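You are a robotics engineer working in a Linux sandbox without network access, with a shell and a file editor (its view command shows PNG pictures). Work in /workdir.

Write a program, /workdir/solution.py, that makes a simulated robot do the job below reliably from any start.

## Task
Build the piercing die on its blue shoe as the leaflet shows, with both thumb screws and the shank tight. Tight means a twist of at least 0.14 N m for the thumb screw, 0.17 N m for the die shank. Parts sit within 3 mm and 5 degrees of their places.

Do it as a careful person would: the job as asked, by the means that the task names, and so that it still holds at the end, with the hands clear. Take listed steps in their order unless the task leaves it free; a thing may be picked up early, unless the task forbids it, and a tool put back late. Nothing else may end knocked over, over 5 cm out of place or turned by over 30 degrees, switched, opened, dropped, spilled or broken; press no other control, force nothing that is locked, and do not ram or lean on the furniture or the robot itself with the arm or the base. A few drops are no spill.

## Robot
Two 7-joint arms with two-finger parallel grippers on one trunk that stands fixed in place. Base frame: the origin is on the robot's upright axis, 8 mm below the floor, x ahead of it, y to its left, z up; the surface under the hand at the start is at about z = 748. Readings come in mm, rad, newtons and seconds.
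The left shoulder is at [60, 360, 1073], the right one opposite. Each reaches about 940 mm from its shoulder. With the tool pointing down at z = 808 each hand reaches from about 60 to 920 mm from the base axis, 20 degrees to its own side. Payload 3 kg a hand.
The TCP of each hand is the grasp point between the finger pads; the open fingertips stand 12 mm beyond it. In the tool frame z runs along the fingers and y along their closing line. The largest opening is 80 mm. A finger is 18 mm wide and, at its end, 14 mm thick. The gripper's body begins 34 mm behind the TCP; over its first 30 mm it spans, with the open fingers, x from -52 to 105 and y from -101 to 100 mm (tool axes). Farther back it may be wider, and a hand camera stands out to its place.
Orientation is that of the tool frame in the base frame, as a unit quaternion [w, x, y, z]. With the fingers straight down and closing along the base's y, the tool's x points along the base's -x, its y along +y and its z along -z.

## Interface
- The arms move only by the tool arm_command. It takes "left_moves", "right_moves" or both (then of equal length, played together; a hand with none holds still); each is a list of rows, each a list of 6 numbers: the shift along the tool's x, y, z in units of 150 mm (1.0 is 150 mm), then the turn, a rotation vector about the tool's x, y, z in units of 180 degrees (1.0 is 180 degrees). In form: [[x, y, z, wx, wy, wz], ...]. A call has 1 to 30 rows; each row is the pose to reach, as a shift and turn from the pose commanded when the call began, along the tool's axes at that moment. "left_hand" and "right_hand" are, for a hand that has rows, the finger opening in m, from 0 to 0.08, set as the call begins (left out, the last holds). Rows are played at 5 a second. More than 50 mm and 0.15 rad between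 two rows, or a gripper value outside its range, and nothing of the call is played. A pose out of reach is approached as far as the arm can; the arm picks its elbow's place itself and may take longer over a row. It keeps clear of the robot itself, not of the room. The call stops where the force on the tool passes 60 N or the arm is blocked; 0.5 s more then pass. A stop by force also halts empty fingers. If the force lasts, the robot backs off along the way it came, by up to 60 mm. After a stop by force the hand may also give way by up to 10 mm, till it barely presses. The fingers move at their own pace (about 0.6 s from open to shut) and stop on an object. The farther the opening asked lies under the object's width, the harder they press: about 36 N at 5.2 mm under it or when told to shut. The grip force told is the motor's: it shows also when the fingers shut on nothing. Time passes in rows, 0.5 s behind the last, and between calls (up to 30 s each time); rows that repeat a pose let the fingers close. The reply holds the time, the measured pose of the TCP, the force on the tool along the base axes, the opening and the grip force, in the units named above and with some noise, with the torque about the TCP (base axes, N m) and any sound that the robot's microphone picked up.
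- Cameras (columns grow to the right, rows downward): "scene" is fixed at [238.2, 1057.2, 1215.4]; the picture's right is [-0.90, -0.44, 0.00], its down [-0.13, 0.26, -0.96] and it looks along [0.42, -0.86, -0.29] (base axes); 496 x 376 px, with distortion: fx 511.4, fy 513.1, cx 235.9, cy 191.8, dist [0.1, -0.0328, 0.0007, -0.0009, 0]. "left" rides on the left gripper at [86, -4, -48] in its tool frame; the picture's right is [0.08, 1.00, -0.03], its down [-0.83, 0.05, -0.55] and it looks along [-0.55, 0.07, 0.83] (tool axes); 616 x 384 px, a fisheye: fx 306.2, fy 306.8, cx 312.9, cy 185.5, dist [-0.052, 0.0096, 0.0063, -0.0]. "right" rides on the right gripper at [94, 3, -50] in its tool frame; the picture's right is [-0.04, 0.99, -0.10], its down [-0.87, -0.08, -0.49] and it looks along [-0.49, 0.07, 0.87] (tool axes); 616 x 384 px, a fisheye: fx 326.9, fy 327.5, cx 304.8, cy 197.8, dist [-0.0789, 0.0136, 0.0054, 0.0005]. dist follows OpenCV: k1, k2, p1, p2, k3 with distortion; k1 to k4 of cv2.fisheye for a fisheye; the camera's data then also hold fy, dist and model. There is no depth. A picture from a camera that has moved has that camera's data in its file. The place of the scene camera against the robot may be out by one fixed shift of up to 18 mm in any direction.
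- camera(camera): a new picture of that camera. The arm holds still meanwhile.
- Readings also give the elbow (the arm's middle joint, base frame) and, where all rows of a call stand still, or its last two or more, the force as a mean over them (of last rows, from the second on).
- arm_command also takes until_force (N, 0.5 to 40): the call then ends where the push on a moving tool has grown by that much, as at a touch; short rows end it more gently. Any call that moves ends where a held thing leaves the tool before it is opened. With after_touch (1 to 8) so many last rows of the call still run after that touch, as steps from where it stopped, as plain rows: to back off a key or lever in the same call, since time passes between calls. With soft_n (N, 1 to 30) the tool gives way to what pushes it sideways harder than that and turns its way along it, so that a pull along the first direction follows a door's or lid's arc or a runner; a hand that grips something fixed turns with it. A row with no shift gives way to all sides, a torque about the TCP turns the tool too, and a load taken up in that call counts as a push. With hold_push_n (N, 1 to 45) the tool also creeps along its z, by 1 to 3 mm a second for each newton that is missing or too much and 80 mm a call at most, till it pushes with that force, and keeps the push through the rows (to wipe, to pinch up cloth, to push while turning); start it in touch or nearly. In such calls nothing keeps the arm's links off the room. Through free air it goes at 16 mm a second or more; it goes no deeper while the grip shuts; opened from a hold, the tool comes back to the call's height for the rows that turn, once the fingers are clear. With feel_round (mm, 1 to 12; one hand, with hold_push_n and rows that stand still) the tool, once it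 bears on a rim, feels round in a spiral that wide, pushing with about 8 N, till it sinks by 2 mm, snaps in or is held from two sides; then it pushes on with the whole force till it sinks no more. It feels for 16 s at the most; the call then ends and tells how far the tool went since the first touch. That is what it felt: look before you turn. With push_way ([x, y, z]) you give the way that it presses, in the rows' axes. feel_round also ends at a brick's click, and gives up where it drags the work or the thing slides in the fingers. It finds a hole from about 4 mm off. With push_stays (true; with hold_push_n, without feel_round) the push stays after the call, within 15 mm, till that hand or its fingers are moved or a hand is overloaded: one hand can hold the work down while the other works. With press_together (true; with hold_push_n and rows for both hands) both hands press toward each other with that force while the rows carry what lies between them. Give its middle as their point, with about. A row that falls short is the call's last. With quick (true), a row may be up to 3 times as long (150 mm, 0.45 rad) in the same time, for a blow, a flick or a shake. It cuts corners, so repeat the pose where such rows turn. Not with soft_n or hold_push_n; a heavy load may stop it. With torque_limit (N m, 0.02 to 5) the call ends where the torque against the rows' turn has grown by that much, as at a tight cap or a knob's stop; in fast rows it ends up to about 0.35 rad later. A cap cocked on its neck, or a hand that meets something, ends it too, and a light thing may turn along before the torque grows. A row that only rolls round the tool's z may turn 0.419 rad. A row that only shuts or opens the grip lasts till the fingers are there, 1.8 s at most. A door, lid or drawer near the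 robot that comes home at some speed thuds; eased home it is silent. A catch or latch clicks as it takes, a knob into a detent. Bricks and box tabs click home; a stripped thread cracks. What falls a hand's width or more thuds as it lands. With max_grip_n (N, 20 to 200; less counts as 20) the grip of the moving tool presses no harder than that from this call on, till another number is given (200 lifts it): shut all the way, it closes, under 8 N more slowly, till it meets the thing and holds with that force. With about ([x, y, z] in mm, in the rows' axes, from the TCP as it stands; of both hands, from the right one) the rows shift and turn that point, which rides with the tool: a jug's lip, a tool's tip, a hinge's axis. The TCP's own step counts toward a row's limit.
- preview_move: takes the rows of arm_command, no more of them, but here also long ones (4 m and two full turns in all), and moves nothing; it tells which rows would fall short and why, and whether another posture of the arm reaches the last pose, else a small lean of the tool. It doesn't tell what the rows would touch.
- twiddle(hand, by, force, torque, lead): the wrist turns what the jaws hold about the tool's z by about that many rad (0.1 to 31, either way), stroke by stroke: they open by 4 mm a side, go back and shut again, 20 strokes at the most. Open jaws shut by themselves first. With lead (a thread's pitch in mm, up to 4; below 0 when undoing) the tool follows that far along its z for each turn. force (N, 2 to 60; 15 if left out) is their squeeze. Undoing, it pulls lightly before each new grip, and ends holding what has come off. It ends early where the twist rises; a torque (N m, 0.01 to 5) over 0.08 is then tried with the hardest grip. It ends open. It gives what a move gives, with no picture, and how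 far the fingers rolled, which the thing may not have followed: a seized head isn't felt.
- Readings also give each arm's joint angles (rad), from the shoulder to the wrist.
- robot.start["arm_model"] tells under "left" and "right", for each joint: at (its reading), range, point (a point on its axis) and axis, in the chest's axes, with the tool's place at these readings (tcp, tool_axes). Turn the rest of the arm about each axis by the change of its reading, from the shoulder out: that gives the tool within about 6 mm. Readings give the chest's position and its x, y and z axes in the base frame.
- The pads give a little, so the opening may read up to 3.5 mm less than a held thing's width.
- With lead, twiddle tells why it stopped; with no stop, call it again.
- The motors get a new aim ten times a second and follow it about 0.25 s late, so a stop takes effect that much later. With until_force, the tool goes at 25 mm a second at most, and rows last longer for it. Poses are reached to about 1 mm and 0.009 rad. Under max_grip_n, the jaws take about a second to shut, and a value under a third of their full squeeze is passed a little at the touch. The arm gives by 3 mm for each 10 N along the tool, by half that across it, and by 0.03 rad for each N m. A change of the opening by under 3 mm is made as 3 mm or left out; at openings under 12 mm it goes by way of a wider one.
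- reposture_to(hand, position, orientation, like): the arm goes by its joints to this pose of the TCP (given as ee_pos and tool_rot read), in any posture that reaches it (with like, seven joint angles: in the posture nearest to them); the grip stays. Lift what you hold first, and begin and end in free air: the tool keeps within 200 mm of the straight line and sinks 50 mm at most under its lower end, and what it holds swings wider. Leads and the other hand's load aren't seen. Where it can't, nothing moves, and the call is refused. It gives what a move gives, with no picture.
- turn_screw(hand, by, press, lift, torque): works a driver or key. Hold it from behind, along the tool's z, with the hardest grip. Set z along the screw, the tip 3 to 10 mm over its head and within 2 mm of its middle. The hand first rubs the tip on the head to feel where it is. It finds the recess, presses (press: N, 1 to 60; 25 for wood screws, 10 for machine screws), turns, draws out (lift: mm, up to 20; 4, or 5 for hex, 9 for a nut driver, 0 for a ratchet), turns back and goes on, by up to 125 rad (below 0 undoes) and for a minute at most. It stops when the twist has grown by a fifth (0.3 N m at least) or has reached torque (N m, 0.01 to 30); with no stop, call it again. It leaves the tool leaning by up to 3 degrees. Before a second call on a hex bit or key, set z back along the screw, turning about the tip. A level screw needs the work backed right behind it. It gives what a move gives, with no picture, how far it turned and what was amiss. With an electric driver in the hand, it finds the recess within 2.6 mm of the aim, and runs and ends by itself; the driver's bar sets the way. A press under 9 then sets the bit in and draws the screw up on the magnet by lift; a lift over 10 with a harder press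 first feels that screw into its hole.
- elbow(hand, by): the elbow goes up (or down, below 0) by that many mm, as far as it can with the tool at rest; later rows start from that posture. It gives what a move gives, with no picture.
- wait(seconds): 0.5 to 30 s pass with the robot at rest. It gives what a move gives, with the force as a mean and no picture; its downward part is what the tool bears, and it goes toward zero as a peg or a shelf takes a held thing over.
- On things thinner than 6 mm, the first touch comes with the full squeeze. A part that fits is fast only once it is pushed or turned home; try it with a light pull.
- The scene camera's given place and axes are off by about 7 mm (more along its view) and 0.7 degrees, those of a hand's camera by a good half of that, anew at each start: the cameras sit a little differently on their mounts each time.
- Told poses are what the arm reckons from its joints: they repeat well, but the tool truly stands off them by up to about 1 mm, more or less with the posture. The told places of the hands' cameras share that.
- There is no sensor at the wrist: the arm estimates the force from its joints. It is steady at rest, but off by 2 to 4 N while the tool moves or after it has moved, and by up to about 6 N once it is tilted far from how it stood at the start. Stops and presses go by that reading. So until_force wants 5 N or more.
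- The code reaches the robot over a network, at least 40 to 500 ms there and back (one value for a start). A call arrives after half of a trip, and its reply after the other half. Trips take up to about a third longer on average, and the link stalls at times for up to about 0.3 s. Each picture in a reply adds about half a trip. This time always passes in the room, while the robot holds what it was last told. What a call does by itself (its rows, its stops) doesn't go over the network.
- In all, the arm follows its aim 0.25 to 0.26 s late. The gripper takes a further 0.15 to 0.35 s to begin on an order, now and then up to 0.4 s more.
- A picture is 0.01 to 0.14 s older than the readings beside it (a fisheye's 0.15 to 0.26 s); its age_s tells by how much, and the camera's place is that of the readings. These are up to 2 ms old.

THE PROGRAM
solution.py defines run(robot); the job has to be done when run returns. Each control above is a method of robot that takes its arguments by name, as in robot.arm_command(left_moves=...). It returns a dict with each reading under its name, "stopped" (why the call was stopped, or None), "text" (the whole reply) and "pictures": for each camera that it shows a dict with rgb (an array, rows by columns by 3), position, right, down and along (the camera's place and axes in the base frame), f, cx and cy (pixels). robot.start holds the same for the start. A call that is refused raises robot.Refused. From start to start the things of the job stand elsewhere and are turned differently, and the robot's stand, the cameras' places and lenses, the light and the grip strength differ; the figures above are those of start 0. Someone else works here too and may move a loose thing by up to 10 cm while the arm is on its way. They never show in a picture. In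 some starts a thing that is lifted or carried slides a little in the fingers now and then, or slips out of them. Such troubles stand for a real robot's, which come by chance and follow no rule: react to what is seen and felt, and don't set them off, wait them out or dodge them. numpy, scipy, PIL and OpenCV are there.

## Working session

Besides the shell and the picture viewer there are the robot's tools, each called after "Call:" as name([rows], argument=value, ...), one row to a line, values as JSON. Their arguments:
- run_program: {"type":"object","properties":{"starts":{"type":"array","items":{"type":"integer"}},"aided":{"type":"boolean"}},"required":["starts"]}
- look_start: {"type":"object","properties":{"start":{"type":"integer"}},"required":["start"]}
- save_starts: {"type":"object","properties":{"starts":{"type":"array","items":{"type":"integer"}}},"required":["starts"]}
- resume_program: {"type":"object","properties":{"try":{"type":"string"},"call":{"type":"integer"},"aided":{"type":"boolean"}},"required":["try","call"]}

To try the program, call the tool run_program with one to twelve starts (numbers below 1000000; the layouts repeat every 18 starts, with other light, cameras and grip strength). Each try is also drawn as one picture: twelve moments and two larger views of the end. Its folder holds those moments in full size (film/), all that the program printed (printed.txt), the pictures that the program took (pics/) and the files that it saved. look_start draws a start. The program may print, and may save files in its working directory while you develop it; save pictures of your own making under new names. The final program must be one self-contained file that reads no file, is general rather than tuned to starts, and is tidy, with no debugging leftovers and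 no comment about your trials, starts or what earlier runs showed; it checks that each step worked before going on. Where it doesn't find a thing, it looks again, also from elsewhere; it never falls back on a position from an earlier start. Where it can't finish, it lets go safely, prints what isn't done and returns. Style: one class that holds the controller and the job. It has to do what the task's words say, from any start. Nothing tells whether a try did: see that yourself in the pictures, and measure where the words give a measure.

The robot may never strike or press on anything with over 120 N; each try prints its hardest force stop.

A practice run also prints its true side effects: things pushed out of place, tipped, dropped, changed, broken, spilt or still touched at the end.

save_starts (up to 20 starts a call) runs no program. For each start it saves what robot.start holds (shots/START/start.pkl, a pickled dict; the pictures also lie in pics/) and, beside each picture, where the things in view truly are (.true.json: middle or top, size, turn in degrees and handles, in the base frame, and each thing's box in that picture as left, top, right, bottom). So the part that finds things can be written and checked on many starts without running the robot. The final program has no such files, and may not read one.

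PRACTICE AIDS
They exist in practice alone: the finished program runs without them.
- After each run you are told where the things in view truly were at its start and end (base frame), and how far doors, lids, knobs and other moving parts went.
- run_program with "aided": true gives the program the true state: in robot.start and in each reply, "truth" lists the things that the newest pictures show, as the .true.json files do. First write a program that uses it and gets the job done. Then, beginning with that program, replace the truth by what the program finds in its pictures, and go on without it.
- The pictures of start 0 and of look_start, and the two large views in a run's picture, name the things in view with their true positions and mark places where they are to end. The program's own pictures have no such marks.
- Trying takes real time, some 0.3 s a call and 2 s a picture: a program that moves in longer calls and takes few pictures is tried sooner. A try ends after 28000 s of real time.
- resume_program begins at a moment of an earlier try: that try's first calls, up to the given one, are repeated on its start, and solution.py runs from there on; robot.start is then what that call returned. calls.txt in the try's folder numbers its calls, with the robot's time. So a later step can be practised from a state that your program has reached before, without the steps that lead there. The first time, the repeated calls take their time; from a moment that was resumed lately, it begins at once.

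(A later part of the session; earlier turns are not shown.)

```bash
cd /workdir/dev && cat p2*.py p3*.py
```

```text
# ---------------------------------------------------------------------------- pictures

def project(view, points, camera=None):
    """Pixels of base frame points in a hand camera's fisheye picture."""
    camera = view.camera if camera is None else camera
    return to_pixels(view, (np.asarray(points, float) - camera[:3, 3]) @ camera[:3, :3])


def to_pixels(view, local):
    radius = np.hypot(local[..., 0], local[..., 1]) + 1e-9
    angle = np.arctan2(radius, local[..., 2])
    bent = angle * np.polyval([*view.dist[::-1], 1], np.minimum(angle, 1.3) ** 2)
    return local[..., :2] * (bent / radius)[..., None] * view.focal + view.centre


def sample(image, pixels):
    pixels = pixels.astype(np.float32)
    return cv2.remap(image, pixels[..., 0], pixels[..., 1], cv2.INTER_LINEAR)


def blank_out(mask, pixels, margin):
    hull = cv2.convexHull(np.clip(pixels, -2000, 2000).round().astype(np.int32))
    cv2.fillConvexPoly(mask, hull, 0)
    cv2.polylines(mask, [hull], True, 0, 2 * margin + 1)


def shades(rgb):
    """Brightness and two colour differences for finding edges, and their usual slope from grain."""
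    r, g, b = np.moveaxis(np.sqrt(rgb.astype(np.float32) + 4), 2, 0)
    image = cv2.GaussianBlur(np.dstack([(r + g + b) / 3, 2 * (r - g), 1.5 * (b - g)]), (0, 0), 0.85)
    return image, np.median(norm(np.gradient(image[60:-60, 100:-100], axis=1)))


def make_view(picture, hand, tool, gap, correction=None):
    """A picture with its lens, its told pose and a mask of what the hand leaves free."""
    axes = np.array([picture['right'], picture['down'], picture['along']], float).T
    told = frame(Rotation.from_matrix(axes).as_matrix(), picture['position'])
    view = Record(hand=hand, tool=tool, gap=gap, told=told, camera=told, rgb=picture['rgb'],
                  dist=np.array(picture['dist']), focal=np.array([picture['f'], picture['fy']]),
                  centre=np.array([picture['cx'], picture['cy']]))
    if correction is not None:
        view.camera = calibrated(view, correction)
    view.free = free_of_hand(view, gap)
    view.shades, view.grain = shades(view.rgb)
    view.colours = colours(view)
    return view


def free_of_hand(view, gap):
    """A mask of the lens's circle less the fingers at an opening."""
    rows, columns = np.indices(view.rgb.shape[:2])
    mask = (np.hypot(columns - view.centre[0], rows - view.centre[1]) < 308).astype(np.float32)
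    for box in hand_boxes(gap)[:7]:
        corners = lattice(*(np.linspace(*side, 5) for side in box))
        blank_out(mask, project(view, placed(view.tool, corners)), 16 if view.camera is view.told else 4)
    return mask


def tones(view):
    """Red against green, blue against green and brightness, all as logarithms."""
    log = np.log(cv2.GaussianBlur(view.rgb.astype(np.float32), (0, 0), 0.8) + 8)
    return np.dstack([log[..., 0] - log[..., 1], log[..., 2] - log[..., 1], log[..., 1]])


def bench_tone(tone, free):
    """The commonest greenish tone in a picture."""
    values = tone[::4, ::4][free[::4, ::4] > 0]
    values = values[values[:, 2] > 3.7]
    greenness = values[:, 0] + values[:, 1]
    green = (greenness < -0.12) & (np.abs(values[:, 0] - values[:, 1]) < 0.38)
    middle = np.median(values[green] if green.sum() > 50 else values, axis=0)
    for _ in range(4):
        weight = np.exp(-norm(values[:, :2] - middle[:2]) ** 2 / 0.005) + 1e-12
        middle = weight @ values / weight.sum()
    return middle


def colours(view):
    """How much each pixel looks like each material, judged against the green bench."""
    tone = tones(view)
    r, b, light = np.moveaxis(tone - bench_tone(tone, view.free).astype(np.float32), 2, 0)
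    red = ramp(r, 0.65, 0.85)
    yellow = ramp(-b, 0.33, 0.55) * ramp(r, 0.1, 0.2) * (1 - red)
    plain = 1 - ramp(np.abs(r - b), 0.2, 0.32)
    grey = ramp(r + b, 0.1, 0.22) * plain
    bench = (1 - ramp(np.hypot(r, b), 0.08, 0.17)) * ramp(light, -1, -0.7)
    local = light - cv2.blur(light * bench, (61, 61)) / (cv2.blur(bench, (61, 61)) + 1e-3)
    return {'bench': bench, 'red': red, 'yellow': yellow,
            'blue': ramp(b - r, 0.2, 0.32), 'grey': grey, 'light': light,
            'wood': ramp(r, 0.2, 0.3) * ramp(r - b, 0.25, 0.4) * (1 - ramp(-b, 0.5, 0.7)) * (1 - red),
            'steel': np.maximum(grey, plain * ramp(np.abs(local), 0.2, 0.4)),
            'black': ramp(-light, 0.35, 0.7) * ramp(r + b, 0, 0.15),
            'paper': grey * ramp(light, 0, 0.25)}


# ---------------------------------------------------------------------------- finding things

def resting_tilts(kind):
    """How a part can rest: upright, on its side and, where its ends differ, on its head."""
    shape = SHAPES[kind]
    return [0, np.pi / 2, np.pi][:1 if not shape.round else 2 if len(shape.steps) == 1 else 3]


def steady_tilts(kind):
    """How a part is best put down: slender and top-heavy ones on their side."""
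    return [0] if not SHAPES[kind].round else [0, np.pi / 2] if kind in ('button', 'spring', 'stop pin') else [np.pi / 2]


def resting_pose(kind, tilt, scale, x, y, level, yaw):
    """The pose of a thing at rest with its middle over (x, y); lying, its top points to yaw."""
    shape = SHAPES[kind]
    rot = spin(yaw) @ rotation([0, tilt, 0])
    height = shape.radius if tilt == np.pi / 2 else shape.length / 2
    return frame(rot, (x, y, level) + scale * (height * UP + rot[:, 2] * shape.length / 2))


def stencil(kind, tilt, scale, ground='bench'):
    """A thing seen from above: groups of (material, heights, points about its middle)."""
    if kind == 'leaflet':
        xs = np.linspace(-1, 1, 24) * (LEAFLET_HALF_WIDTH - 10)
        ends = np.array([-1, 1]) * (LEAFLET_HALF_WIDTH + 20)
        return [('paper', (6,), lattice(xs, [6 * LEAFLET_SLOPE])),
                ('paper', (70,), lattice(xs, [70 * LEAFLET_SLOPE])),
                ('around ' + ground, (0,), np.vstack([lattice(xs, [-6]), lattice(ends, [0, 3, 6])]))]
    shape = SHAPES[kind]
    top = shape.length * scale
    if not shape.round:
        x, y = shape.size[:2] * scale / 2
        return [(shape.colour, (top,), rim(x - 4, y - 4, x / 6)),
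                ('around ' + ground, (0, top), rim(x + 5, y + 5, x / 6)),
                ('hole', (top,), np.vstack([circle(max(r - 3.5, 0), 4) + (u, v, 0)
                                            for u, v, r in shape.holes * scale]))]
    radius = shape.radius * scale
    steps = [(a * scale, b * scale, r * scale, colour) for a, b, r, colour in shape.steps]
    if tilt != np.pi / 2:
        _, end, r, colour = steps[0]
        return [(colour, (2, -end - 2) if tilt else (top - 2, top + end + 2), circle(0.7 * r, 12)),
                ('around ' + ground, (0, top), circle(radius + 4, 16))]
    groups = [(colour, (radius,), lattice(top / 2 + span(a - 2, b + 2, 4), np.array([-1, 0, 1]) * max(r - 4, 0) * 0.7))
              for a, b, r, colour in steps if a - b > 7]
    around = [lattice(top / 2 + span(a - 3, b + 3, 5), (-r - 5, r + 5)) for a, b, r, _ in steps]
    around.append(lattice((-top / 2 - 6, top / 2 + 6), (-3, 0, 3)))
    return groups + [('around ' + ground, (radius,), np.vstack(around))]


def plan_view(views, low, high, level, cell=2.):
    """The pictures merged into maps of a level patch; layer() gives the map of one material."""
    grid = np.stack(np.meshgrid(np.arange(low[0], high[0], cell), np.arange(low[1], high[1], cell),
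                                [level], indexing='ij'), -1)[:, :, 0]
    coarse = cv2.resize(grid, (grid.shape[1] // 3, grid.shape[0] // 3))
    layers = {}

    def one_view(view, material, height):
        points = coarse + UP * height
        ray = view.camera[:3, 3] - points
        pixels, weight = (cv2.resize(values.astype(np.float32), grid.shape[1::-1]) for values in
                          (project(view, points), unit(ray)[..., 2] ** 3 * 300 / norm(ray)))
        weight = weight * sample(view.free, pixels)
        if material != 'hole':
            return sample(view.colours[material], pixels), weight
        brush = np.ones((int(20 / cell) | 1,) * 2)
        dip = cv2.morphologyEx(sample(view.colours['light'], pixels), cv2.MORPH_BLACKHAT, brush)
        return ramp(dip, 0.08, 0.35), weight

    def layer(material, heights):
        """A thing's own material shows at all of its heights, that around it at one at least."""
        key = material, tuple(np.round(heights))
        if key not in layers:
            merge, unseen = (np.max, 0.6) if material.startswith('around') else (np.min, 0.2)
            total, weights = 0.01 * unseen, 0.01
            for view in views:
                values, weight = zip(*(one_view(view, material.split()[-1], h) for h in heights))
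                total, weights = total + np.min(weight, 0) * merge(values, 0), weights + np.min(weight, 0)
            layers[key] = total / weights
        return layers[key]

    return Record(layer=layer, grid=grid, cell=cell)


def matches(plan, groups, yaws, count, allowed=True):
    """The best places (score, x, y, yaw) for a stencil among the allowed cells of a plan."""
    maps = [plan.layer(material, heights) for material, heights, _ in groups]
    extent = max(norm(points).max() for _, _, points in groups)
    stride = 2 if extent > 150 else 1
    near = int(norm(groups[0][2]).min() / plan.cell) + 2
    likely = (cv2.dilate(maps[0], np.ones((2 * near + 1,) * 2)) > 0.35) & allowed
    cells = np.argwhere(likely[::stride, ::stride]) * stride
    pad = int(extent / plan.cell) + 2
    steps = (maps[0].shape[1] + 2 * pad, 1)
    maps = [np.pad(values, pad, constant_values=0.2).ravel() for values in maps]
    index = (cells + pad) @ steps
    best, best_yaw = np.zeros(len(cells)), np.zeros(len(cells))
    for yaw in yaws:
        alive, score = np.arange(len(cells)), np.ones(len(cells))
        for i, (values, (material, _, points)) in enumerate(zip(maps, groups)):
            offsets = np.round((points @ spin(yaw).T)[:, :2] / plan.cell).astype(int) @ steps
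            share = sum(values[index[alive] + offset] for offset in offsets) / len(offsets)
            score = score * share ** (2 if material.startswith('around') else 0.6 if i else 1)
            alive, score = alive[score > 0.06], score[score > 0.06]
        better = score > best[alive]
        best[alive[better]], best_yaw[alive[better]] = score[better], yaw
    found = []
    while len(found) < count and best.max(initial=0) > 0:
        i = best.argmax()
        found.append((best[i], *plan.grid[tuple(cells[i])][:2], best_yaw[i]))
        best[norm(cells - cells[i]) * plan.cell < max(12, extent / 2)] = 0
    return found

# ---------------------------------------------------------------------------- measuring things

def solids(kind, scale):
    """Corner points of each convex piece of a thing, in its own frame."""
    shape = SHAPES[kind]
    if not shape.round:
        x, y = shape.size[:2] / 2
        return [np.vstack([rim(x, y, 12), rim(x, y, 12, -shape.length)]) * scale]
    return [np.vstack([circle(r, 16, a), circle(r, 16, b)]) * scale for a, b, r, _ in shape.steps]


def slab_outline(shape):
    """Points on a slab's holes and upper edges, their outward directions and their group."""
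    points, outward = [], []
    for x, y, r in shape.holes:
        ring = circle(1, int(14 + 2 * r))
        points.append(ring * r + (x, y, 0))
        outward.append(-ring)
    on_holes = sum(map(len, points))
    x, y = shape.size[:2] / 2
    for s in (-1, 1):
        for edge, way in ((lattice(span(4 - x, x - 4, 5), [s * y]), (0, s, 0)),
                          (lattice([s * x], span(4 - y, y - 4, 4)), (s, 0, 0))):
            points.append(edge)
            outward.append(np.tile(way, (len(edge), 1)))
    points, outward = np.vstack(points), np.vstack(outward)
    return points, np.cross(UP, outward), outward, (np.arange(len(points)) >= on_holes).astype(int)


def turned_outline(shape, eye):
    """The same for a round part, seen from eye in its own frame."""
    pieces = []
    toward = unit(eye * (1, 1, 0))

    def ring(radius, z, side=None):
        ways = circle(1, int(20 + 2 * radius))
        pieces.extend((way * radius + UP * z, np.cross(UP, way), way) for way in ways
                      if side is None or side * (way @ toward - radius / (norm(eye[:2]) + 1e-6)) > 0)

    for i, (a, b, r, _) in enumerate(shape.steps):
        grazing = r / (norm(eye[:2]) + 1e-6)
        for s in (-1, 1) if grazing < 0.5 else ():
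            way = toward * grazing + s * np.cross(UP, toward) * np.sqrt(1 - grazing ** 2)
            pieces += [(way * r + UP * z, UP, way) for z in span(a - 1, b + 1, 2)]
        for z, sign, j in ((a, 1, i - 1), (b, -1, i + 1)):
            beyond = shape.steps[j][2] if 0 <= j < len(shape.steps) else 0
            faces_eye, chamfer = sign * (eye[2] - z) > 0, min(shape.chamfer, r / 5)
            if faces_eye and not beyond:
                ring(r - chamfer, z, 1)
                ring(r - 0.1 * chamfer, z - 0.7 * sign * chamfer, -1)
                if shape.bore:
                    ring(shape.bore, z)
            elif beyond < r:
                ring(r - 0.4 * chamfer, z - 0.4 * sign * chamfer, -1 if faces_eye else 1)
            elif beyond == r and sign > 0:
                ring(r, z, 1)
    points, tangent, outward = map(np.array, zip(*pieces))
    rays = points[:, None] + unit(eye - points)[:, None] * np.arange(2, 45.)[:, None]
    covered = np.zeros(len(points), bool)
    for a, b, r, _ in shape.steps:
        covered |= ((rays[..., 2] < a - 0.7) & (rays[..., 2] > b + 0.7) & (norm(rays[..., :2]) < r - 0.7)).any(1)
    return points[~covered], tangent[~covered], outward[~covered], np.ones((~covered).sum(), int)


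def find_edges(view, free, kind, pose, scale, window, floor):
    """Looks across a thing's expected outline, within window mm, for its edges in the picture."""
    shape = SHAPES[kind]
    eye = placed(np.linalg.inv(pose), view.camera[:3, 3]) / scale
    points, tangent, outward, group = turned_outline(shape, eye) if shape.round else slab_outline(shape)
    pixels, ahead, beside = (project(view, placed(pose, p * scale))
                             for p in (points, points + 0.1 * tangent, points + 0.1 * outward))
    along = unit(ahead - pixels)
    across = along[:, ::-1] * (1, -1)
    across *= np.sign(np.sum(across * (beside - pixels), 1))[:, None]
    width = max(2., window * view.focal[0] / (norm(eye) * scale))
    steps = np.arange(-np.ceil(width) - 4, np.ceil(width) + 4.1, 0.5)
    line = pixels[:, None] + across[:, None] * steps[:, None]
    slope = np.gradient(np.mean([sample(view.shades, line + t * along[:, None]) for t in (-1, 0, 1)], 0), 0.5, axis=1)
    strength = norm(slope) / view.grain
    strength[group == 0] *= np.where(slope[group == 0, :, 0] < 0, 1, 0.3)
    peaks = (strength >= np.roll(strength, 1, 1)) & (strength >= np.roll(strength, -1, 1))
    merit = strength * peaks * np.exp(-(steps / width) ** 2) * (np.abs(steps) <= width + 1)
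    best, rows = np.clip(merit.argmax(1), 2, len(steps) - 3), np.arange(len(points))
    low, top, high = (strength[rows, best + i] for i in (-2, 0, 2))
    offset = steps[best] + np.clip(0.5 * (high - low) / np.maximum(2 * top - low - high, 1e-6), -0.5, 0.5)
    seen = sample(free, line[:, np.abs(steps) <= 3]).min(1) > 0.99
    seen &= placed(pose, points * scale)[:, 2] > floor
    weight = ramp(top * (merit.max(1) > 0), 1, 5)
    return Record(view=view, points=points[seen], across=across[seen], group=group[seen],
                  pixels=(pixels + across * offset[:, None])[seen], weight=weight[seen],
                  share=seen.mean())


def edge_errors(edges, pose, scale, bloom, camera=None):
    """How far each edge lies off the outline, in pixels; blur widens each group by its bloom."""
    expected = project(edges.view, placed(pose, edges.points * scale), camera)
    return np.sum((edges.pixels - expected) * edges.across, 1) - bloom[edges.group]


def fit(views, masks, kind, pose, scale, axes, spread, windows=(4, 2, 1, 0.5), floor=0.):
    """Fits a thing's outline, as far as it lies above floor, to pictures.

    spread says how far it may move along and turn about the three axes of the pose axes, and
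    how far its scale may change. The result's support is the share of the outline that was found.
    """
    spread = np.r_[spread, 0.4, 0.4]
    loose = spread > 0

    def unpack(x):
        values = np.zeros(9)
        values[loose] = x * spread[loose]
        motion = axes @ frame(rotation(values[3:6]), values[:3]) @ np.linalg.inv(axes)
        return motion @ pose, scale + values[6], values[7:]

    def errors(x):
        return np.concatenate([edge_errors(edges, *unpack(x)) for edges in found])

    def misfit(x, softness):
        """Stray edges count for little, and all those of one picture for no more than 16."""
        error = errors(x) * weight / softness
        trust = softness * np.sqrt(16 * len(views) / max(len(error), 20))
        return np.r_[trust * np.sign(error) * np.sqrt(np.log1p(error ** 2)), x]

    x = np.zeros(loose.sum())
    for window in windows:
        found = [find_edges(view, mask, kind, *unpack(x)[:2], window, floor) for view, mask in zip(views, masks)]
        weight = np.concatenate([edges.weight for edges in found])
        x = least_squares(misfit, x, args=[max(window, 0.6)], ftol=1e-4).x
    hits = (np.abs(errors(x)) < 1.2) & (weight > 0.4)
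    by_view = np.split(hits, np.cumsum([len(edges.weight) for edges in found])[:-1])
    return Record(pose=unpack(x)[0], scale=unpack(x)[1], edges=found, support=hits.sum() / max(len(hits), 20),
                  supports=[(some.sum() + 3) / (len(some) + 6) for some in by_view])


def surrounded(view, kind, pose, scale, ground):
    """The share of ground in a line that runs round a thing in a picture."""
    inner, outer = np.ones_like(view.free), np.ones_like(view.free)
    for solid in solids(kind, scale):
        for mask, margin in ((inner, 3), (outer, 6)):
            blank_out(mask, project(view, placed(pose, solid)), margin)
    line = (inner - outer) * view.free
    return ((line * view.colours[ground]).sum() + 5) / (line.sum() + 10)


def calibrated(view, correction):
    return view.told @ frame(rotation(correction[3:6]), correction[:3])


def adjust_camera(sightings, pose, scale):
    """The error of a camera's mount that best explains the shoe's edges in several pictures."""
    spread = np.array([4, 4, 4, 0.007, 0.007, 0.007, 30, 30, 30, 0.1, 0.1, 0.4, 0.4])

    def unpack(x):
        v = x * spread
        return v[:6], frame(spin(v[9]) @ pose[:3, :3], pose[:3, 3] + v[6:9]), scale + v[10], v[11:]

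    def errors(x):
        correction, *shoe = unpack(x)
        return np.concatenate([edge_errors(edges, *shoe, calibrated(edges.view, correction)) * edges.weight
                               for edges in sightings] + [0.5 * x])

    return unpack(least_squares(errors, np.zeros(len(spread)), loss='soft_l1', f_scale=0.6).x)[:3]


# ---------------------------------------------------------------------------- reach and room

FULL_STRETCH = 714.             # the farthest that a wrist is sent from its shoulder
PICK_OPENING = 14.              # how much wider than a part the fingers come down on it
RELEASE_OPENING = 8.
GRIPS_PER_SLANT = 8


def prisms(kind, pose, scale):
    """A thing as upright prisms: rows of x, y, yaw, half length, half width, rounding and top."""
    if kind == 'leaflet':
        return [(*placed(pose, (0, LEAFLET_SLOPE * (z - 20) + 60, 0))[:2], heading(pose[:3, 0]),
                 LEAFLET_HALF_WIDTH + 15, 60, 0, pose[2, 3] + z) for z in range(20, 320, 30)]
    shape = SHAPES[kind]
    if not shape.round:
        top = placed(pose, solids(kind, scale)[0])[:, 2].max()
        return [(*pose[:2, 3], heading(pose[:3, 0]), *shape.size[:2] * scale / 2, 0, top)]
    rows, tilt = [], norm(pose[:2, 2])
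    for a, b, r, _ in shape.steps:
        ends, r = placed(pose, np.outer((a, b), UP) * scale), r * scale
        half = norm(ends[0, :2] - ends[1, :2]) / 2
        body = (half, r, 0) if tilt > 0.7 else (half, 0, r)
        rows.append((*ends.mean(0)[:2], heading(pose[:3, 2]), *body, ends[:, 2].max() + r * tilt))
    return rows


def plan_distance(points, obstacles):
    """Distance, seen from above, of each point from each prism; below zero inside it."""
    x, y, yaw, half_x, half_y, rounding, _ = np.asarray(obstacles).T
    dx, dy = points[..., 0, None] - x, points[..., 1, None] - y
    u = np.abs(dx * np.cos(yaw) + dy * np.sin(yaw)) - half_x
    v = np.abs(dy * np.cos(yaw) - dx * np.sin(yaw)) - half_y
    return np.hypot(np.maximum(u, 0), np.maximum(v, 0)) + np.minimum(np.maximum(u, v), 0) - rounding


def hand_points(gap):
    """Points on the underside of the hand, in the tool frame."""
    points = []
    for i, (x, y, z) in enumerate(hand_boxes(gap)):
        step = 5 if i < 6 else 11
        points.append(lattice(span(*x, step), span(*y, step), z[1:]))
        points.append(lattice(x, span(*y, 2 * step), span(*z, 2 * step)[:-1]))
    return np.vstack(points)


def grip_width(kind, scale):
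    shape = SHAPES[kind]
    return scale * (2 * shape.radius if shape.round else shape.size[1])


@cache
def grips(kind, scale):
    """Ways to hold a part: poses of the tool in its frame, how poor each is, and its slant."""
    shape = SHAPES[kind]
    if shape.round:
        slants, asides = np.arange(-150, 151, 7.5), np.arange(-12, 13, 1.5)
        depths = np.r_[np.arange(-9, 12, 1.5), np.arange(12, shape.length / 2, 8)]
        thick = min(b for _, b, r, _ in shape.steps if r == shape.radius)
        flank = lattice([0], [0], np.arange(thick + 0.25, 0, 0.5)) * scale
    else:
        slants, asides = np.arange(-45, 46, 7.5), np.array([-40, -20, 0, 20, 40])
        depths = np.arange(-9, shape.length - 10, 0.5)
        flank = lattice(np.arange(0.5, shape.size[0]) - shape.size[0] / 2, [0], -np.arange(0.5, shape.length)) * scale
    table = lattice(np.radians(slants), asides, depths)
    tools = frame(rotation(np.outer(table[:, 0], (0, -1, 0))) @ DOWN, table[:, [1, 0, 2]] * (1, 0, -1))

    def in_tool(points):
        return (points - tools[:, None, :3, 3]) @ tools[:, :3, :3]

    x, _, z = np.moveaxis(in_tool(flank), 2, 0)
    edge = np.minimum(9 - np.abs(x), np.minimum(FINGERTIP - z, z + 7))
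    contact = ramp(edge, -0.5, 1.5).sum(1) * (0.5 if shape.round else 0.07) + 1e-6
    slant, aside, depth = np.abs(table.T)
    costs = 8 / contact + 0.7 * np.sqrt(slant) + slant ** 2 + 0.03 * aside + 0.005 * depth
    usable = (contact > 3) & (in_tool(np.vstack(solids(kind, scale)))[..., 2].min(1) > -30)
    return tools[usable], costs[usable], table[usable, 0]


def symmetries(kind):
    """The turns about its axis that leave a part as it is."""
    return frame(spin(np.radians(np.arange(0, 360, 10 if SHAPES[kind].round else 180))))
```

```bash
cd /workdir; ls runs | tail -12; for d in runs/019_*; do echo == $d; grep "fall short" $d/trace.txt | cut -c1-420 | head -8; done
```

```text
014_start181
015_start181
016_start181
017_start181
018_start181
018_start184
018_start188
018_start190
019_start181
019_start188
019_start190
019_start191
== runs/019_start181
44 preview_move {'right_moves': 17}  right hand would fall short: row 13, 14, 15, 16, 17 (row 13: joint 7 at its end (1 is at the shoulder); short by 2.0 mm and 1.117 rad; another posture of the arm reaches the last pose)
53 preview_move {'left_moves': 16}  left hand would fall short: row 13, 14, 15, 16 (row 13: joint 7 at its end (1 is at the shoulder); short by 1.0 mm and 1.361 rad; another posture of the arm reaches the last pose)
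54 preview_move {'left_moves': 26}  left hand would fall short: row 25, 26 (row 25: joint 7 at its end (1 is at the shoulder); short by 1.0 mm and 1.553 rad; another posture of the arm reaches the last pose)
55 preview_move {'left_moves': 17}  left hand would fall short: row 13, 14, 15, 16, 17 (row 13: joint 2, 7 at its end (1 is at the shoulder); short by 4.0 mm and 1.466 rad; another posture of the arm reaches the last pose)
57 preview_move {'left_moves': 26}  left hand would fall short: row 25, 26 (row 25: joint 7 at its end (1 is at the shoulder); short by 2.0 mm and 1.379 rad; another posture of the arm reaches the last pose)
61 preview_move {'left_moves': 29}  left hand would fall short: row 25, 26, 27, 28, 29 (row 25: the arm is stretched; short by 5.0 mm and 3.752 rad; another posture of the arm reaches the last pose)
== runs/019_start188
57 preview_move {'left_moves': 18}  left hand would fall short: row 13, 14, 15, 16, 17, 18 (row 13: joint 7 at its end (1 is at the shoulder); short by 3.0 mm and 2.077 rad; another posture of the arm reaches the last pose)
61 preview_move {'left_moves': 28}  left hand would fall short: row 25, 26, 27, 28 (row 25: joint 7 at its end (1 is at the shoulder); short by 1.0 mm and 1.152 rad; another posture of the arm reaches the last pose)
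62 preview_move {'left_moves': 17}  left hand would fall short: row 14, 15, 16, 17 (row 14: joint 7 at its end (1 is at the shoulder); short by 2.0 mm and 1.204 rad; another posture of the arm reaches the last pose)
63 preview_move {'left_moves': 19}  left hand would fall short: row 13, 14, 15, 16, 17, 18, 19 (row 13: joint 7 at its end (1 is at the shoulder); short by 1.0 mm and 1.309 rad; another posture of the arm reaches the last pose)
65 preview_move {'left_moves': 17}  left hand would fall short: row 13, 14, 15, 16, 17 (row 13: joint 7 at its end (1 is at the shoulder); short by 1.0 mm and 1.431 rad; another posture of the arm reaches the last pose)
== runs/019_start190
32 preview_move {'right_moves': 27}  right hand would fall short: row 26, 27 (row 26: joint 7 at its end (1 is at the shoulder); short by 0.0 mm and 1.134 rad; another posture of the arm reaches the last pose)
33 preview_move {'right_moves': 26}  right hand would fall short: row 25, 26 (row 25: joint 7 at its end (1 is at the shoulder); short by 0.0 mm and 1.047 rad; another posture of the arm reaches the last pose)
59 preview_move {'left_moves': 29}  left hand would fall short: row 26, 27, 28, 29 (row 26: joint 7 at its end (1 is at the shoulder); short by 0.0 mm and 0.995 rad; another posture of the arm reaches the last pose)
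60 preview_move {'left_moves': 16}  left hand would fall short: row 14, 15, 16 (row 14: joint 2, 7 at its end (1 is at the shoulder); short by 3.0 mm and 1.257 rad; another posture of the arm reaches the last pose)
61 preview_move {'left_moves': 17}  left hand would fall short: row 14, 15, 16, 17 (row 14: joint 7 at its end (1 is at the shoulder); short by 0.0 mm and 1.082 rad; another posture of the arm reaches the last pose)
== runs/019_start191
29 preview_move {'right_moves': 13}  right hand would fall short: row 8 (row 8: the arm is stretched; short by 5.0 mm and 0.017 rad; another posture of the arm reaches the last pose)
42 preview_move {'right_moves': 21}  right hand would fall short: row 13, 14, 15, 16, 17, 18, 19, 20, 21 (row 13: joint 7 at its end (1 is at the shoulder); short by 4.0 mm and 2.269 rad; another posture of the arm reaches the last pose)
68 preview_move {'left_moves': 15}  left hand would fall short: row 13, 14, 15 (row 13: joint 2, 7 at its end (1 is at the shoulder); short by 3.0 mm and 0.995 rad; another posture of the arm reaches the last pose)
69 preview_move {'left_moves': 15}  left hand would fall short: row 13, 14, 15 (row 13: joint 7 at its end (1 is at the shoulder); short by 1.0 mm and 0.803 rad; another posture of the arm reaches the last pose)
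119 preview_move {'right_moves': 17}  right hand would fall short: row 13, 14, 15, 16, 17 (row 13: joint 7 at its end (1 is at the shoulder); short by 6.0 mm and 0.698 rad; another posture of the arm reaches the last pose)
483 preview_move {'left_moves': 27}  left hand would fall short: row 26, 27 (row 26: joint 2, 7 at its end (1 is at the shoulder); short by 2.0 mm and 0.489 rad; another posture of the arm reaches the last pose)
```

```bash
cd /workdir; cat dev/t_tw.py; for d in runs/019_*188* runs/019_*191*; do echo == $d; grep "twiddle" $d/trace.txt | cut -c1-520; grep " tw " $d/log.txt | cut -c1-330; done
```

```text
def _spy_on(self, hand, seat):
    self.picture(hand)
    return [(t['name'][:5], t['centre'], round(t['foot_top_z'][1] - seat.part.pose[2, 3], 1), t['yaw']) for t in self.robot.truth or [] if (seat.kind in t['name'] and norm(np.array(t['centre'][:2]) - seat.part.pose[:2, 3]) < 15) or seat.base in t['name']]
DieBuilder.spy_on = _spy_on
def run(robot):
    b = DieBuilder(Spy(robot))
    try:
        b.run()
    except Exception:
        b.note(traceback.format_exc())
LAST = 99

LAST = 8
def _tighten(self, seat):
    for _ in range(3):
        if self.turn_head(seat, by=31): break
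    for t in (0.1, 0.14, 0.21, 0.3, 0.45, 0.7):
        self.turn_head(seat, by=0.5, torque=t)
DieBuilder.tighten = _tighten
== runs/019_start188
417 twiddle {'hand': 'left', 'lead': np.float64(0.997481524012162), 'by': 31} t663.9 [735.0, 34.4, 809.8] F[-1.5, 0.4, -0.4] M[-0.07, -0.19, 0.16] gap 34.2 0.0 q7 -3.332 fingers rolled: 17.977 | strokes: 7
433 twiddle {'hand': 'left', 'lead': np.float64(0.997481524012162), 'by': 31} t745.4 [734.3, 34.1, 809.4] F[-0.9, -0.1, -0.6] M[0.04, -0.18, 0.11] gap 33.0 0.1 q7 -3.288 fingers rolled: 16.755 | strokes: 6
447 twiddle {'hand': 'left', 'lead': np.float64(0.997481524012162), 'by': 31} t802.6 [734.5, 33.5, 811.6] F[-1.7, -0.6, 0.2] M[0.08, -0.36, 0.13] gap 33.3 0.1 q7 -0.731 fingers rolled: 4.573 | strokes: 5
461 twiddle {'hand': 'left', 'lead': np.float64(0.997481524012162), 'by': 0.5, 'torque': 0.1} t831.0 [734.8, 34.0, 812.6] F[-1.4, 0.3, -0.6] M[-0.09, -0.25, 0.25] gap 32.9 0.0 q7 -0.691 fingers rolled: 0.0 | strokes: 2
478 twiddle {'hand': 'left', 'lead': np.float64(0.997481524012162), 'by': 0.5, 'torque': 0.14} t862.8 [734.8, 34.3, 813.0] F[-1.2, 0.9, -0.4] M[-0.11, -0.19, 0.08] gap 33.0 0.1 q7 -0.702 fingers rolled: 0.0 | strokes: 2
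492 twiddle {'hand': 'left', 'lead': np.float64(0.997481524012162), 'by': 0.5, 'torque': 0.21} t893.5 [734.8, 34.2, 812.3] F[-1.7, -0.7, -1.5] M[0.09, -0.25, 0.12] gap 33.0 0.2 q7 -1.009 fingers rolled: 0.297 | strokes: 2
506 twiddle {'hand': 'left', 'lead': np.float64(0.997481524012162), 'by': 0.5, 'torque': 0.3} t922.9 [736.1, 34.5, 812.5] F[-1.5, -0.6, -1.0] M[0.04, -0.28, 0.2] gap 33.7 0.2 q7 -1.597 fingers rolled: 0.506 | strokes: 2
523 twiddle {'hand': 'left', 'lead': np.float64(0.997481524012162), 'by': 0.5, 'torque': 0.45} t948.6 [735.2, 34.1, 812.7] F[-1.8, -0.8, 0.1] M[0.0, -0.34, 0.15] gap 33.0 0.0 q7 -1.951 fingers rolled: 0.506 | strokes: 1
537 twiddle {'hand': 'left', 'lead': np.float64(0.997481524012162), 'by': 0.5, 'torque': 0.7} t970.9 [734.8, 33.9, 812.1] F[-0.8, -0.1, -0.4] M[0.08, -0.21, 0.19] gap 33.0 0.0 q7 -2.452 fingers rolled: 0.506 | strokes: 1
[418 t664 r820] tw {'by': 31} [-0.91  0.17  1.27] None 17.977 7 [('strip', [705.0, 21.0, 786.0], np.float64(-16.5), 52.0), ('thumb', [735.0, 34.0, 787.0], np.float64(3.5), 138.0)]
[434 t745 r952] tw {'by': 31} [-1.15  0.24  1.06] None 16.755 6 [('strip', [705.0, 21.0, 786.0], np.float64(-16.3), 52.0), ('thumb', [735.0, 34.0, 784.0], np.float64(0.7), -104.0)]
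[448 t803 r1037] tw {'by': 31} [-0.67 -0.3   2.92] it turns too hard, or the strokes slip, at about 0.44 N m 4.573 5 [('strip', [704.0, 24.0, 786.0], np.float64(-16.7), 47.0), ('thumb', [735.0, 34.0, 784.0], np.float64(0.3), 16.0)]
[462 t831 r1070] tw {'by': 0.5, 'torque': 0.1} [-0.15 -0.14  4.22] the twist at the wrist rose to the torque asked for 0.000 2 [('strip', [704.0, 24.0, 786.0], np.float64(-16.4), 47.0), ('thumb', [735.0, 34.0, 784.0], np.float64(0.6), 16.0)]
[479 t863 r1103] tw {'by': 0.5, 'torque': 0.14} [-0.27  0.16  4.48] the twist at the wrist rose to the torque asked for 0.000 2 [('strip', [704.0, 24.0, 786.0], np.float64(-16.5), 47.0), ('thumb', [735.0, 34.0, 784.0], np.float64(0.5), 16.0)]
[493 t894 r1139] tw {'by': 0.5, 'torque': 0.21} [-0.4   0.08  3.9 ] the twist at the wrist rose to the torque asked for 0.297 2 [('strip', [704.0, 24.0, 786.0], np.float64(-16.4), 47.0), ('thumb', [735.0, 34.0, 784.0], np.float64(0.6), 15.0)]
[507 t923 r1177] tw {'by': 0.5, 'torque': 0.3} [0.94 0.15 3.72] None 0.506 2 [('strip', [704.0, 24.0, 786.0], np.float64(-16.8), 47.0), ('thumb', [735.0, 34.0, 784.0], np.float64(0.2), 13.0)]
[524 t949 r1205] tw {'by': 0.5, 'torque': 0.45} [-0.15  0.09  4.19] None 0.506 1 [('strip', [704.0, 24.0, 786.0], np.float64(-16.5), 47.0), ('thumb', [735.0, 34.0, 784.0], np.float64(0.5), 12.0)]
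[538 t971 r1229] tw {'by': 0.5, 'torque': 0.7} [-0.41  0.05  3.67] None 0.506 1 [('strip', [704.0, 24.0, 786.0], np.float64(-16.4), 47.0), ('thumb', [735.0, 34.0, 784.0], np.float64(0.6), 11.0)]
== runs/019_start191
523 twiddle {'hand': 'left', 'lead': np.float64(0.9620794611001111), 'by': 31} t1043.3 [736.5, 15.8, 809.0] F[-0.8, 0.8, -1.2] M[-0.16, -0.05, -0.11] gap 32.2 0.1 q7 -3.299 fingers rolled: 19.897 | strokes: 7
537 twiddle {'hand': 'left', 'lead': np.float64(0.9620794611001111), 'by': 31} t1129.8 [736.3, 15.4, 810.2] F[0.6, -0.3, -1.5] M[-0.08, -0.08, 0.05] gap 31.9 0.1 q7 -1.382 fingers rolled: 11.467 | strokes: 7
554 twiddle {'hand': 'left', 'lead': np.float64(0.9620794611001111), 'by': 31} t1221.1 [735.6, 14.9, 812.1] F[-0.3, 0.8, -0.3] M[-0.22, 0.01, -0.06] gap 32.2 0.0 q7 -3.285 fingers rolled: 14.661 | strokes: 8
568 twiddle {'hand': 'left', 'lead': np.float64(0.9620794611001111), 'by': 0.5, 'torque': 0.1} t1254.4 [737.6, 15.1, 812.1] F[0.2, -0.4, -0.4] M[-0.11, 0.02, -0.06] gap 32.2 0.0 q7 -2.548 fingers rolled: 0.035 | strokes: 2
582 twiddle {'hand': 'left', 'lead': np.float64(0.9620794611001111), 'by': 0.5, 'torque': 0.14} t1287.2 [737.4, 14.9, 812.9] F[0.3, 0.6, -1.3] M[-0.15, 0.05, 0.09] gap 32.2 0.0 q7 -2.63 fingers rolled: 0.035 | strokes: 2
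596 twiddle {'hand': 'left', 'lead': np.float64(0.9620794611001111), 'by': 0.5, 'torque': 0.21} t1314.1 [737.7, 14.3, 812.6] F[1.0, -0.3, -1.7] M[-0.15, -0.01, -0.02] gap 32.2 0.0 q7 -2.925 fingers rolled: 0.506 | strokes: 1
613 twiddle {'hand': 'left', 'lead': np.float64(0.9620794611001111), 'by': 0.5, 'torque': 0.3} t1345.4 [738.1, 14.0, 812.2] F[0.3, 0.2, -1.6] M[-0.14, 0.13, 0.03] gap 31.9 0.2 q7 -2.932 fingers rolled: 0.506 | strokes: 1
627 twiddle {'hand': 'left', 'lead': np.float64(0.9620794611001111), 'by': 0.5, 'torque': 0.45} t1371.9 [737.8, 14.0, 812.3] F[0.2, -0.5, -0.8] M[-0.01, -0.1, -0.02] gap 32.2 0.1 q7 -2.939 fingers rolled: 0.506 | strokes: 1
641 twiddle {'hand': 'left', 'lead': np.float64(0.9620794611001111), 'by': 0.5, 'torque': 0.7} t1398.8 [737.6, 14.1, 811.9] F[1.3, -1.7, -1.1] M[0.12, -0.02, 0.03] gap 32.2 0.1 q7 -2.932 fingers rolled: 0.506 | strokes: 1
[524 t1043 r1101] tw {'by': 31} [-0.05 -0.51  0.55] None 19.897 7 [('strip', [707.0, 4.0, 787.0], np.float64(-15.5), 50.0), ('thumb', [736.0, 16.0, 786.0], np.float64(1.5), -176.0)]
[538 t1130 r1223] tw {'by': 31} [-0.9   0.19  2.04] None 11.467 7 [('strip', [707.0, 4.0, 787.0], np.float64(-15.2), 50.0), ('thumb', [736.0, 16.0, 785.0], np.float64(0.8), -35.0)]
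[555 t1221 r1338] tw {'by': 31} [-1.88 -0.65  3.91] None 14.661 8 [('strip', [707.0, 4.0, 787.0], np.float64(-15.2), 50.0), ('thumb', [737.0, 15.0, 785.0], np.float64(0.8), -40.0)]
[569 t1254 r1371] tw {'by': 0.5, 'torque': 0.1} [-0.15  0.44  3.96] the twist at the wrist rose to the torque asked for 0.035 2 [('strip', [707.0, 4.0, 787.0], np.float64(-15.1), 50.0), ('thumb', [737.0, 15.0, 785.0], np.float64(0.9), -40.0)]
[583 t1287 r1405] tw {'by': 0.5, 'torque': 0.14} [-0.38  0.52  4.77] the twist at the wrist rose to the torque asked for 0.035 2 [('strip', [707.0, 3.0, 787.0], np.float64(-15.1), 50.0), ('thumb', [737.0, 15.0, 785.0], np.float64(0.9), -40.0)]
[597 t1314 r1431] tw {'by': 0.5, 'torque': 0.21} [-0.13  0.25  4.38] None 0.506 1 [('strip', [707.0, 3.0, 787.0], np.float64(-15.2), 49.0), ('thumb', [737.0, 14.0, 785.0], np.float64(0.8), -41.0)]
[614 t1345 r1458] tw {'by': 0.5, 'torque': 0.3} [ 0.32 -0.08  3.94] None 0.506 1 [('strip', [707.0, 3.0, 787.0], np.float64(-15.3), 49.0), ('thumb', [737.0, 14.0, 785.0], np.float64(0.7), -41.0)]
[628 t1372 r1482] tw {'by': 0.5, 'torque': 0.45} [0.03 0.07 4.14] None 0.506 1 [('strip', [707.0, 3.0, 787.0], np.float64(-15.2), 49.0), ('thumb', [737.0, 14.0, 785.0], np.float64(0.8), -41.0)]
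[642 t1399 r1507] tw {'by': 0.5, 'torque': 0.7} [-0.13  0.24  3.68] None 0.506 1 [('strip', [707.0, 3.0, 787.0], np.float64(-15.2), 49.0), ('thumb', [737.0, 14.0, 785.0], np.float64(0.8), -41.0)]
```

```bash
cd /workdir; cat tmp/t5.py; grep -v "stage\| cand " runs/019_start190/log.txt | sed 's/ r[0-9]*\]/]/; s/  */ /g' | cut -c1-200 | tail -42; ls runs/019_start190 runs/019_start190/film runs/019_start190/c
```

```text
exec(open('/workdir/dev/lib.py').read())
import time, cProfile, pstats
b=restore(sys.argv[1])
def go():
  for seat in b.seats:
    t=time.time()
    plans=[(b.plan(p,p,b.goal_of(seat)),p) for p in b.loose_parts(seat.kind) if p.pose is not None]
    x,part=min(plans,key=lambda a:a[0].cost if a[0] else 99)
    if x:
        g=np.linalg.inv(x.pick)@part.pose
        print(seat.kind,round(time.time()-t,1),x.hand,round(x.cost,2),'top in tool',g[:3,3],'lean',np.degrees(np.arccos(-x.pick[2,2].clip(-1,1))).round(),np.degrees(np.arccos(-x.place[2,2].clip(-1,1))).round(),'cam',x.pick[:3,0],x.place[:3,0])
    else: print(seat.kind,round(time.time()-t,1),None)
    part.seat,seat.part,part.pose=seat,part,b.seat_pose(seat)
cProfile.run('go()','tmp/prof'); pstats.Stats('tmp/prof').sort_stats('tottime').print_stats(5)
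[60 t86] UNREACHED left [697.24 62.34 913.51] [-0.38 -0.32 -0.87] [-0.66 -0.56 0.5 ] 669.605 1.869
[61 t86] UNREACHED left [715.3 -57.74 913.51] [-0.25 -0.43 -0.87] [-0.43 -0.75 0.5 ] 692.210 2.290
[68 t95] calibrated left [-0.5 -2.57 -2.01] [-0.43 0.51 -0.3 ] [ 762.03 -153.13 768.51] -12.403 0.950 745.714
[68 t95] fixture leaflet 0.707 940.000 -195.000 -102.000 745.714
[68 t95] fixture shoe 0.820 762.500 -155.000 -102.000 745.714
[68 t95] fixture block 0.592 810.000 117.500 -120.000 745.714
[68 t95] pins [-0.96 -0.9 -0.11 -0.02]
[68 t95] found punch plate 0.968 [ 620.56 -329.78 758.95] 1.000
[68 t95] found top plate 0.953 [ 801.81 -449.62 757.13] 1.000
[68 t95] found die plate 0.990 [ 555.13 -431.06 760.71] 1.000
[68 t95] found stripper 0.939 [ 743. -329.99 756.17] 1.000
[68 t95] found spring 0.727 [638.7 -37.28 806.25] 1.000
[68 t95] found spring 0.649 [609.35 -0.15 806.23] 1.000
[68 t95] found screw 0.543 [688.39 -96.66 756.14] 0.000
[68 t95] found screw 0.476 [653.64 97.35 756.18] 0.000
[68 t95] found stop pin 0.744 [ 548.62 -135.49 781.82] 1.000
[68 t95] found shank 0.609 [ 880.74 -213.26 757.46] 0.000
[68 t95] found button 0.772 [ 534.75 -267.34 760.69] 1.000
[68 t95] found button 0.740 [ 661.4 -151.67 760.86] 1.000
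[68 t95] CHECKPOINT survey
[68 t95] site [-90. 70. 0.] 12.518 [672.03 -83.13 768.51]
[74 t124] found spring 0.519 [638.79 -37.03 805.11] 1.000
[74 t124] confirm spring 0.858 [0.87 0.82] [638.83 -37.03 804.46] [ 0.04 -0.01 -0.65]
[74 t124] plan spring left 0.462 [ 0. 0. -7.5] [ 0. 0. -1.] [ 0. 0. -1.]
[77 t127] confirm spring 0.836 [0.9 0.83 0.76] [638.84 -37.1 804.02] [ 0.01 -0.06 -0.44]
[82 t134] grip 25.700 25.651 [-0.26 0. -7.82] [ 0.3 -1.3 0.8]
[86 t142] set down spring [ 560. -210.23 806.52] [ 0.19 -0.22 -2.4 ]
[96 t167] found button 0.729 [ 661.4 -151.45 760.31] 1.000
[96 t167] confirm button 0.863 [0.87 0.81] [ 661.42 -151.39 760.14] [ 0.03 0.06 -0.17]
[96 t167] plan button right 0.666 [0. 0. 0.] [ 0. 0. -1.] [ 0. 0. -1.]
[99 t171] confirm button 0.875 [0.88 0.76 0.92] [ 661.39 -151.4 760.41] [-0.03 -0. 0.28]
[103 t177] grip 13.200 14.251 [-0.38 0. 0.59] [0.9 0.6 0.2]
[107 t185] set down button [ 665. -463.68 760.91] [ 0.23 -0.33 -0.4 ]
[110 t190] FAILURE the screw cannot be put aside
[112 t195] site [-90. 70. 0.] 7.518 [672.03 -83.13 768.51]
[112 t195] FAILURE the screw cannot be put aside
[114 t202] site [-90. 70. 0.] 7.518 [672.03 -83.13 768.51]
[114 t202] FAILURE the screw cannot be put aside
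[116 t208] site [-90. 70. 0.] 7.518 [672.03 -83.13 768.51]
[116 t208] FAILURE the screw cannot be put aside
[118 t214] site [-90. 70. 0.] 7.518 [672.03 -83.13 768.51]
[118 t214] FAILURE the screw cannot be put aside
runs/019_start190:
c
calls.txt
film
film.png
log.txt
pics
printed.txt
solution.py
trace.txt
v

runs/019_start190/c:
0068.pkl

runs/019_start190/film:
00_0s.png
01_13s.png
02_32s.png
03_47s.png
04_64s.png
05_77s.png
06_95s.png
07_124s.png
08_140s.png
09_167s.png
10_201s.png
11_223s.png
```

```bash
cd /workdir; grep -v "stage\| cand \| slab \|UNREA\| tw " runs/019_start191/log.txt | sed 's/ r[0-9]*\]/]/; s/  */ /g' | cut -c1-200 | grep "found\|site\|plan\|relay\|set down\|FAIL\|CHECK\|drag"
```

```text
[75 t127] found top plate 0.938 [ 686.54 -217.84 754.8 ] 1.000
[75 t127] found punch plate 0.907 [ 839.16 -250.21 756.86] 1.000
[75 t127] found die plate 0.965 [671.01 32.27 757.99] 1.000
[75 t127] found stripper 0.947 [ 644.99 -374.86 753.58] 1.000
[75 t127] found spring 0.643 [ 578.05 -195.23 804.44] 1.000
[75 t127] found spring 0.617 [656.36 109.76 804.57] 1.000
[75 t127] found screw 0.550 [787.01 126.59 753.51] 0.000
[75 t127] found screw 0.514 [593.08 60.52 753.48] 0.000
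[75 t127] found stop pin 0.664 [643.73 232.67 779.6 ] 1.000
[75 t127] found shank 0.518 [668.41 -59.92 754.91] 0.000
[75 t127] found button 0.604 [ 707.28 -101.34 758.33] 1.000
[75 t127] found button 0.442 [ 870.02 -104.27 758.27] 1.000
[75 t127] CHECKPOINT survey
[75 t127] site [-120. 20. 0.] 10.829 [704.45 4.7 766.01]
[82 t159] found button 0.605 [ 706.2 -100.23 758.55] 1.000
[82 t159] plan button right 0.607 [ 0. 0. -1.5] [ 0. 0. -1.] [ 0. 0. -1.]
[93 t180] set down button [ 785. -191.66 758.32] [0.65 0.3 0.68]
[103 t202] found die plate 0.993 [670.63 33.44 758.83] 1.000
[103 t202] plan die plate left 1.969 [-0.19 0. 0.46] [-0.38 0.04 -0.92] [-0.27 0.27 -0.92]
[114 t223] set down die plate [635. 300.34 758.32] [0.39 0.37 0.97]
[126 t252] found shank 0.434 [666.72 -58.43 755.22] 0.000
[126 t252] plan shank right 4.089 [-9. 0. 1.5] [ 0. 0. -1.] [ 0. 0. -1.]
[137 t275] set down shank [ 620. -119.51 754.95] [ 1.75 -0.23 0.41]
[146 t289] drag right [826.75 -16.01 789.17] [ 0.42 -0. -0.91] [-88.67 15.41 -0. ] 32
[160 t318] drag right [742.22 -1.44 786.59] [ 0. 0. -1.] [-40.73 6.62 -0. ] 32
[174 t344] drag right [719.16 2.99 786.32] [ 0. 0. -1.] [-17.69 2.07 -0. ] 45
[188 t368] CHECKPOINT dowel
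[196 t389] plan dowel left 0.850 [ 0. 0. -3.] [ 0. 0. -1.] [ 0. 0. -1.]
[221 t434] CHECKPOINT dowel
[227 t446] plan dowel left 1.032 [-2.23 -0. -2.51] [ 0.14 -0.22 -0.97] [ 0.09 -0.24 -0.97]
[252 t491] CHECKPOINT die plate
[259 t502] found die plate 0.969 [650.97 349.06 758.23] 1.000
[259 t502] plan die plate left 0.539 [-0. 0. -1.] [ 0. 0. -1.] [ 0. 0. -1.]
[282 t543] CHECKPOINT button
[289 t562] found button 0.642 [ 785.36 -191. 758.55] 1.000
[289 t562] plan button right 1.365 [0. 0. 4.5] [ 0. 0. -1.] [ 0. 0. -1.]
[321 t615] CHECKPOINT button
[328 t625] found button 0.725 [ 868.89 -103.4 758.74] 1.000
[328 t625] plan button right 2.296 [5.05 0. 5.75] [ 0.47 0.17 -0.87] [ 0.25 0.43 -0.87]
[360 t686] CHECKPOINT stop pin
[368 t702] found stop pin 0.697 [643.91 233.28 779.57] 1.000
[368 t702] plan stop pin left 0.982 [ 1.5 0. -4.5] [ 0. 0. -1.] [ 0. 0. -1.]
[393 t745] CHECKPOINT stripper
[400 t763] found stripper 0.977 [ 644.55 -374.21 753.59] 1.000
[400 t763] plan stripper right 1.933 [-20.29 0. 0.86] [ 0.05 -0.12 -0.99] [-0.08 -0.1 -0.99]
[408 t777] FAILURE the stripper slipped out of the fingers
[416 t787] found stripper 0.990 [ 645.61 -373.99 754.02] 1.000
[422 t796] found stripper 0.984 [ 645.43 -374. 753.87] 1.000
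[422 t796] plan stripper right 1.934 [-20.29 -0. 0.86] [ 0.05 -0.12 -0.99] [-0.08 -0.1 -0.99]
[450 t838] CHECKPOINT screw
[450 t838] relay? screw None (np.float64(7.624938577355291), np.float64(2.147390028527327))
[457 t859] found screw 0.401 [786.19 128.05 753.56] 0.000
[457 t859] FAILURE no grip serves the screw as it lies
[459 t863] relay? screw None (np.float64(8.063473285356253), np.float64(2.6835759116751277))
[465 t878] found screw 0.464 [786.78 127.69 754.22] 0.000
[465 t878] plan screw left 5.298 [6.65 0. 6.93] [ 0.13 0.01 -0.99] [ 0. 0.13 -0.99]
[479 t904] set down screw [635. 283.89 753.51] [0.21 0.44 0.7 ]
[489 t920] found screw 0.441 [647.81 283.55 753.93] 0.000
[489 t920] plan screw left 2.668 [-6.95 0. 4.12] [-0.01 -0.61 -0.79] [ 0.27 -0.75 -0.61]
```

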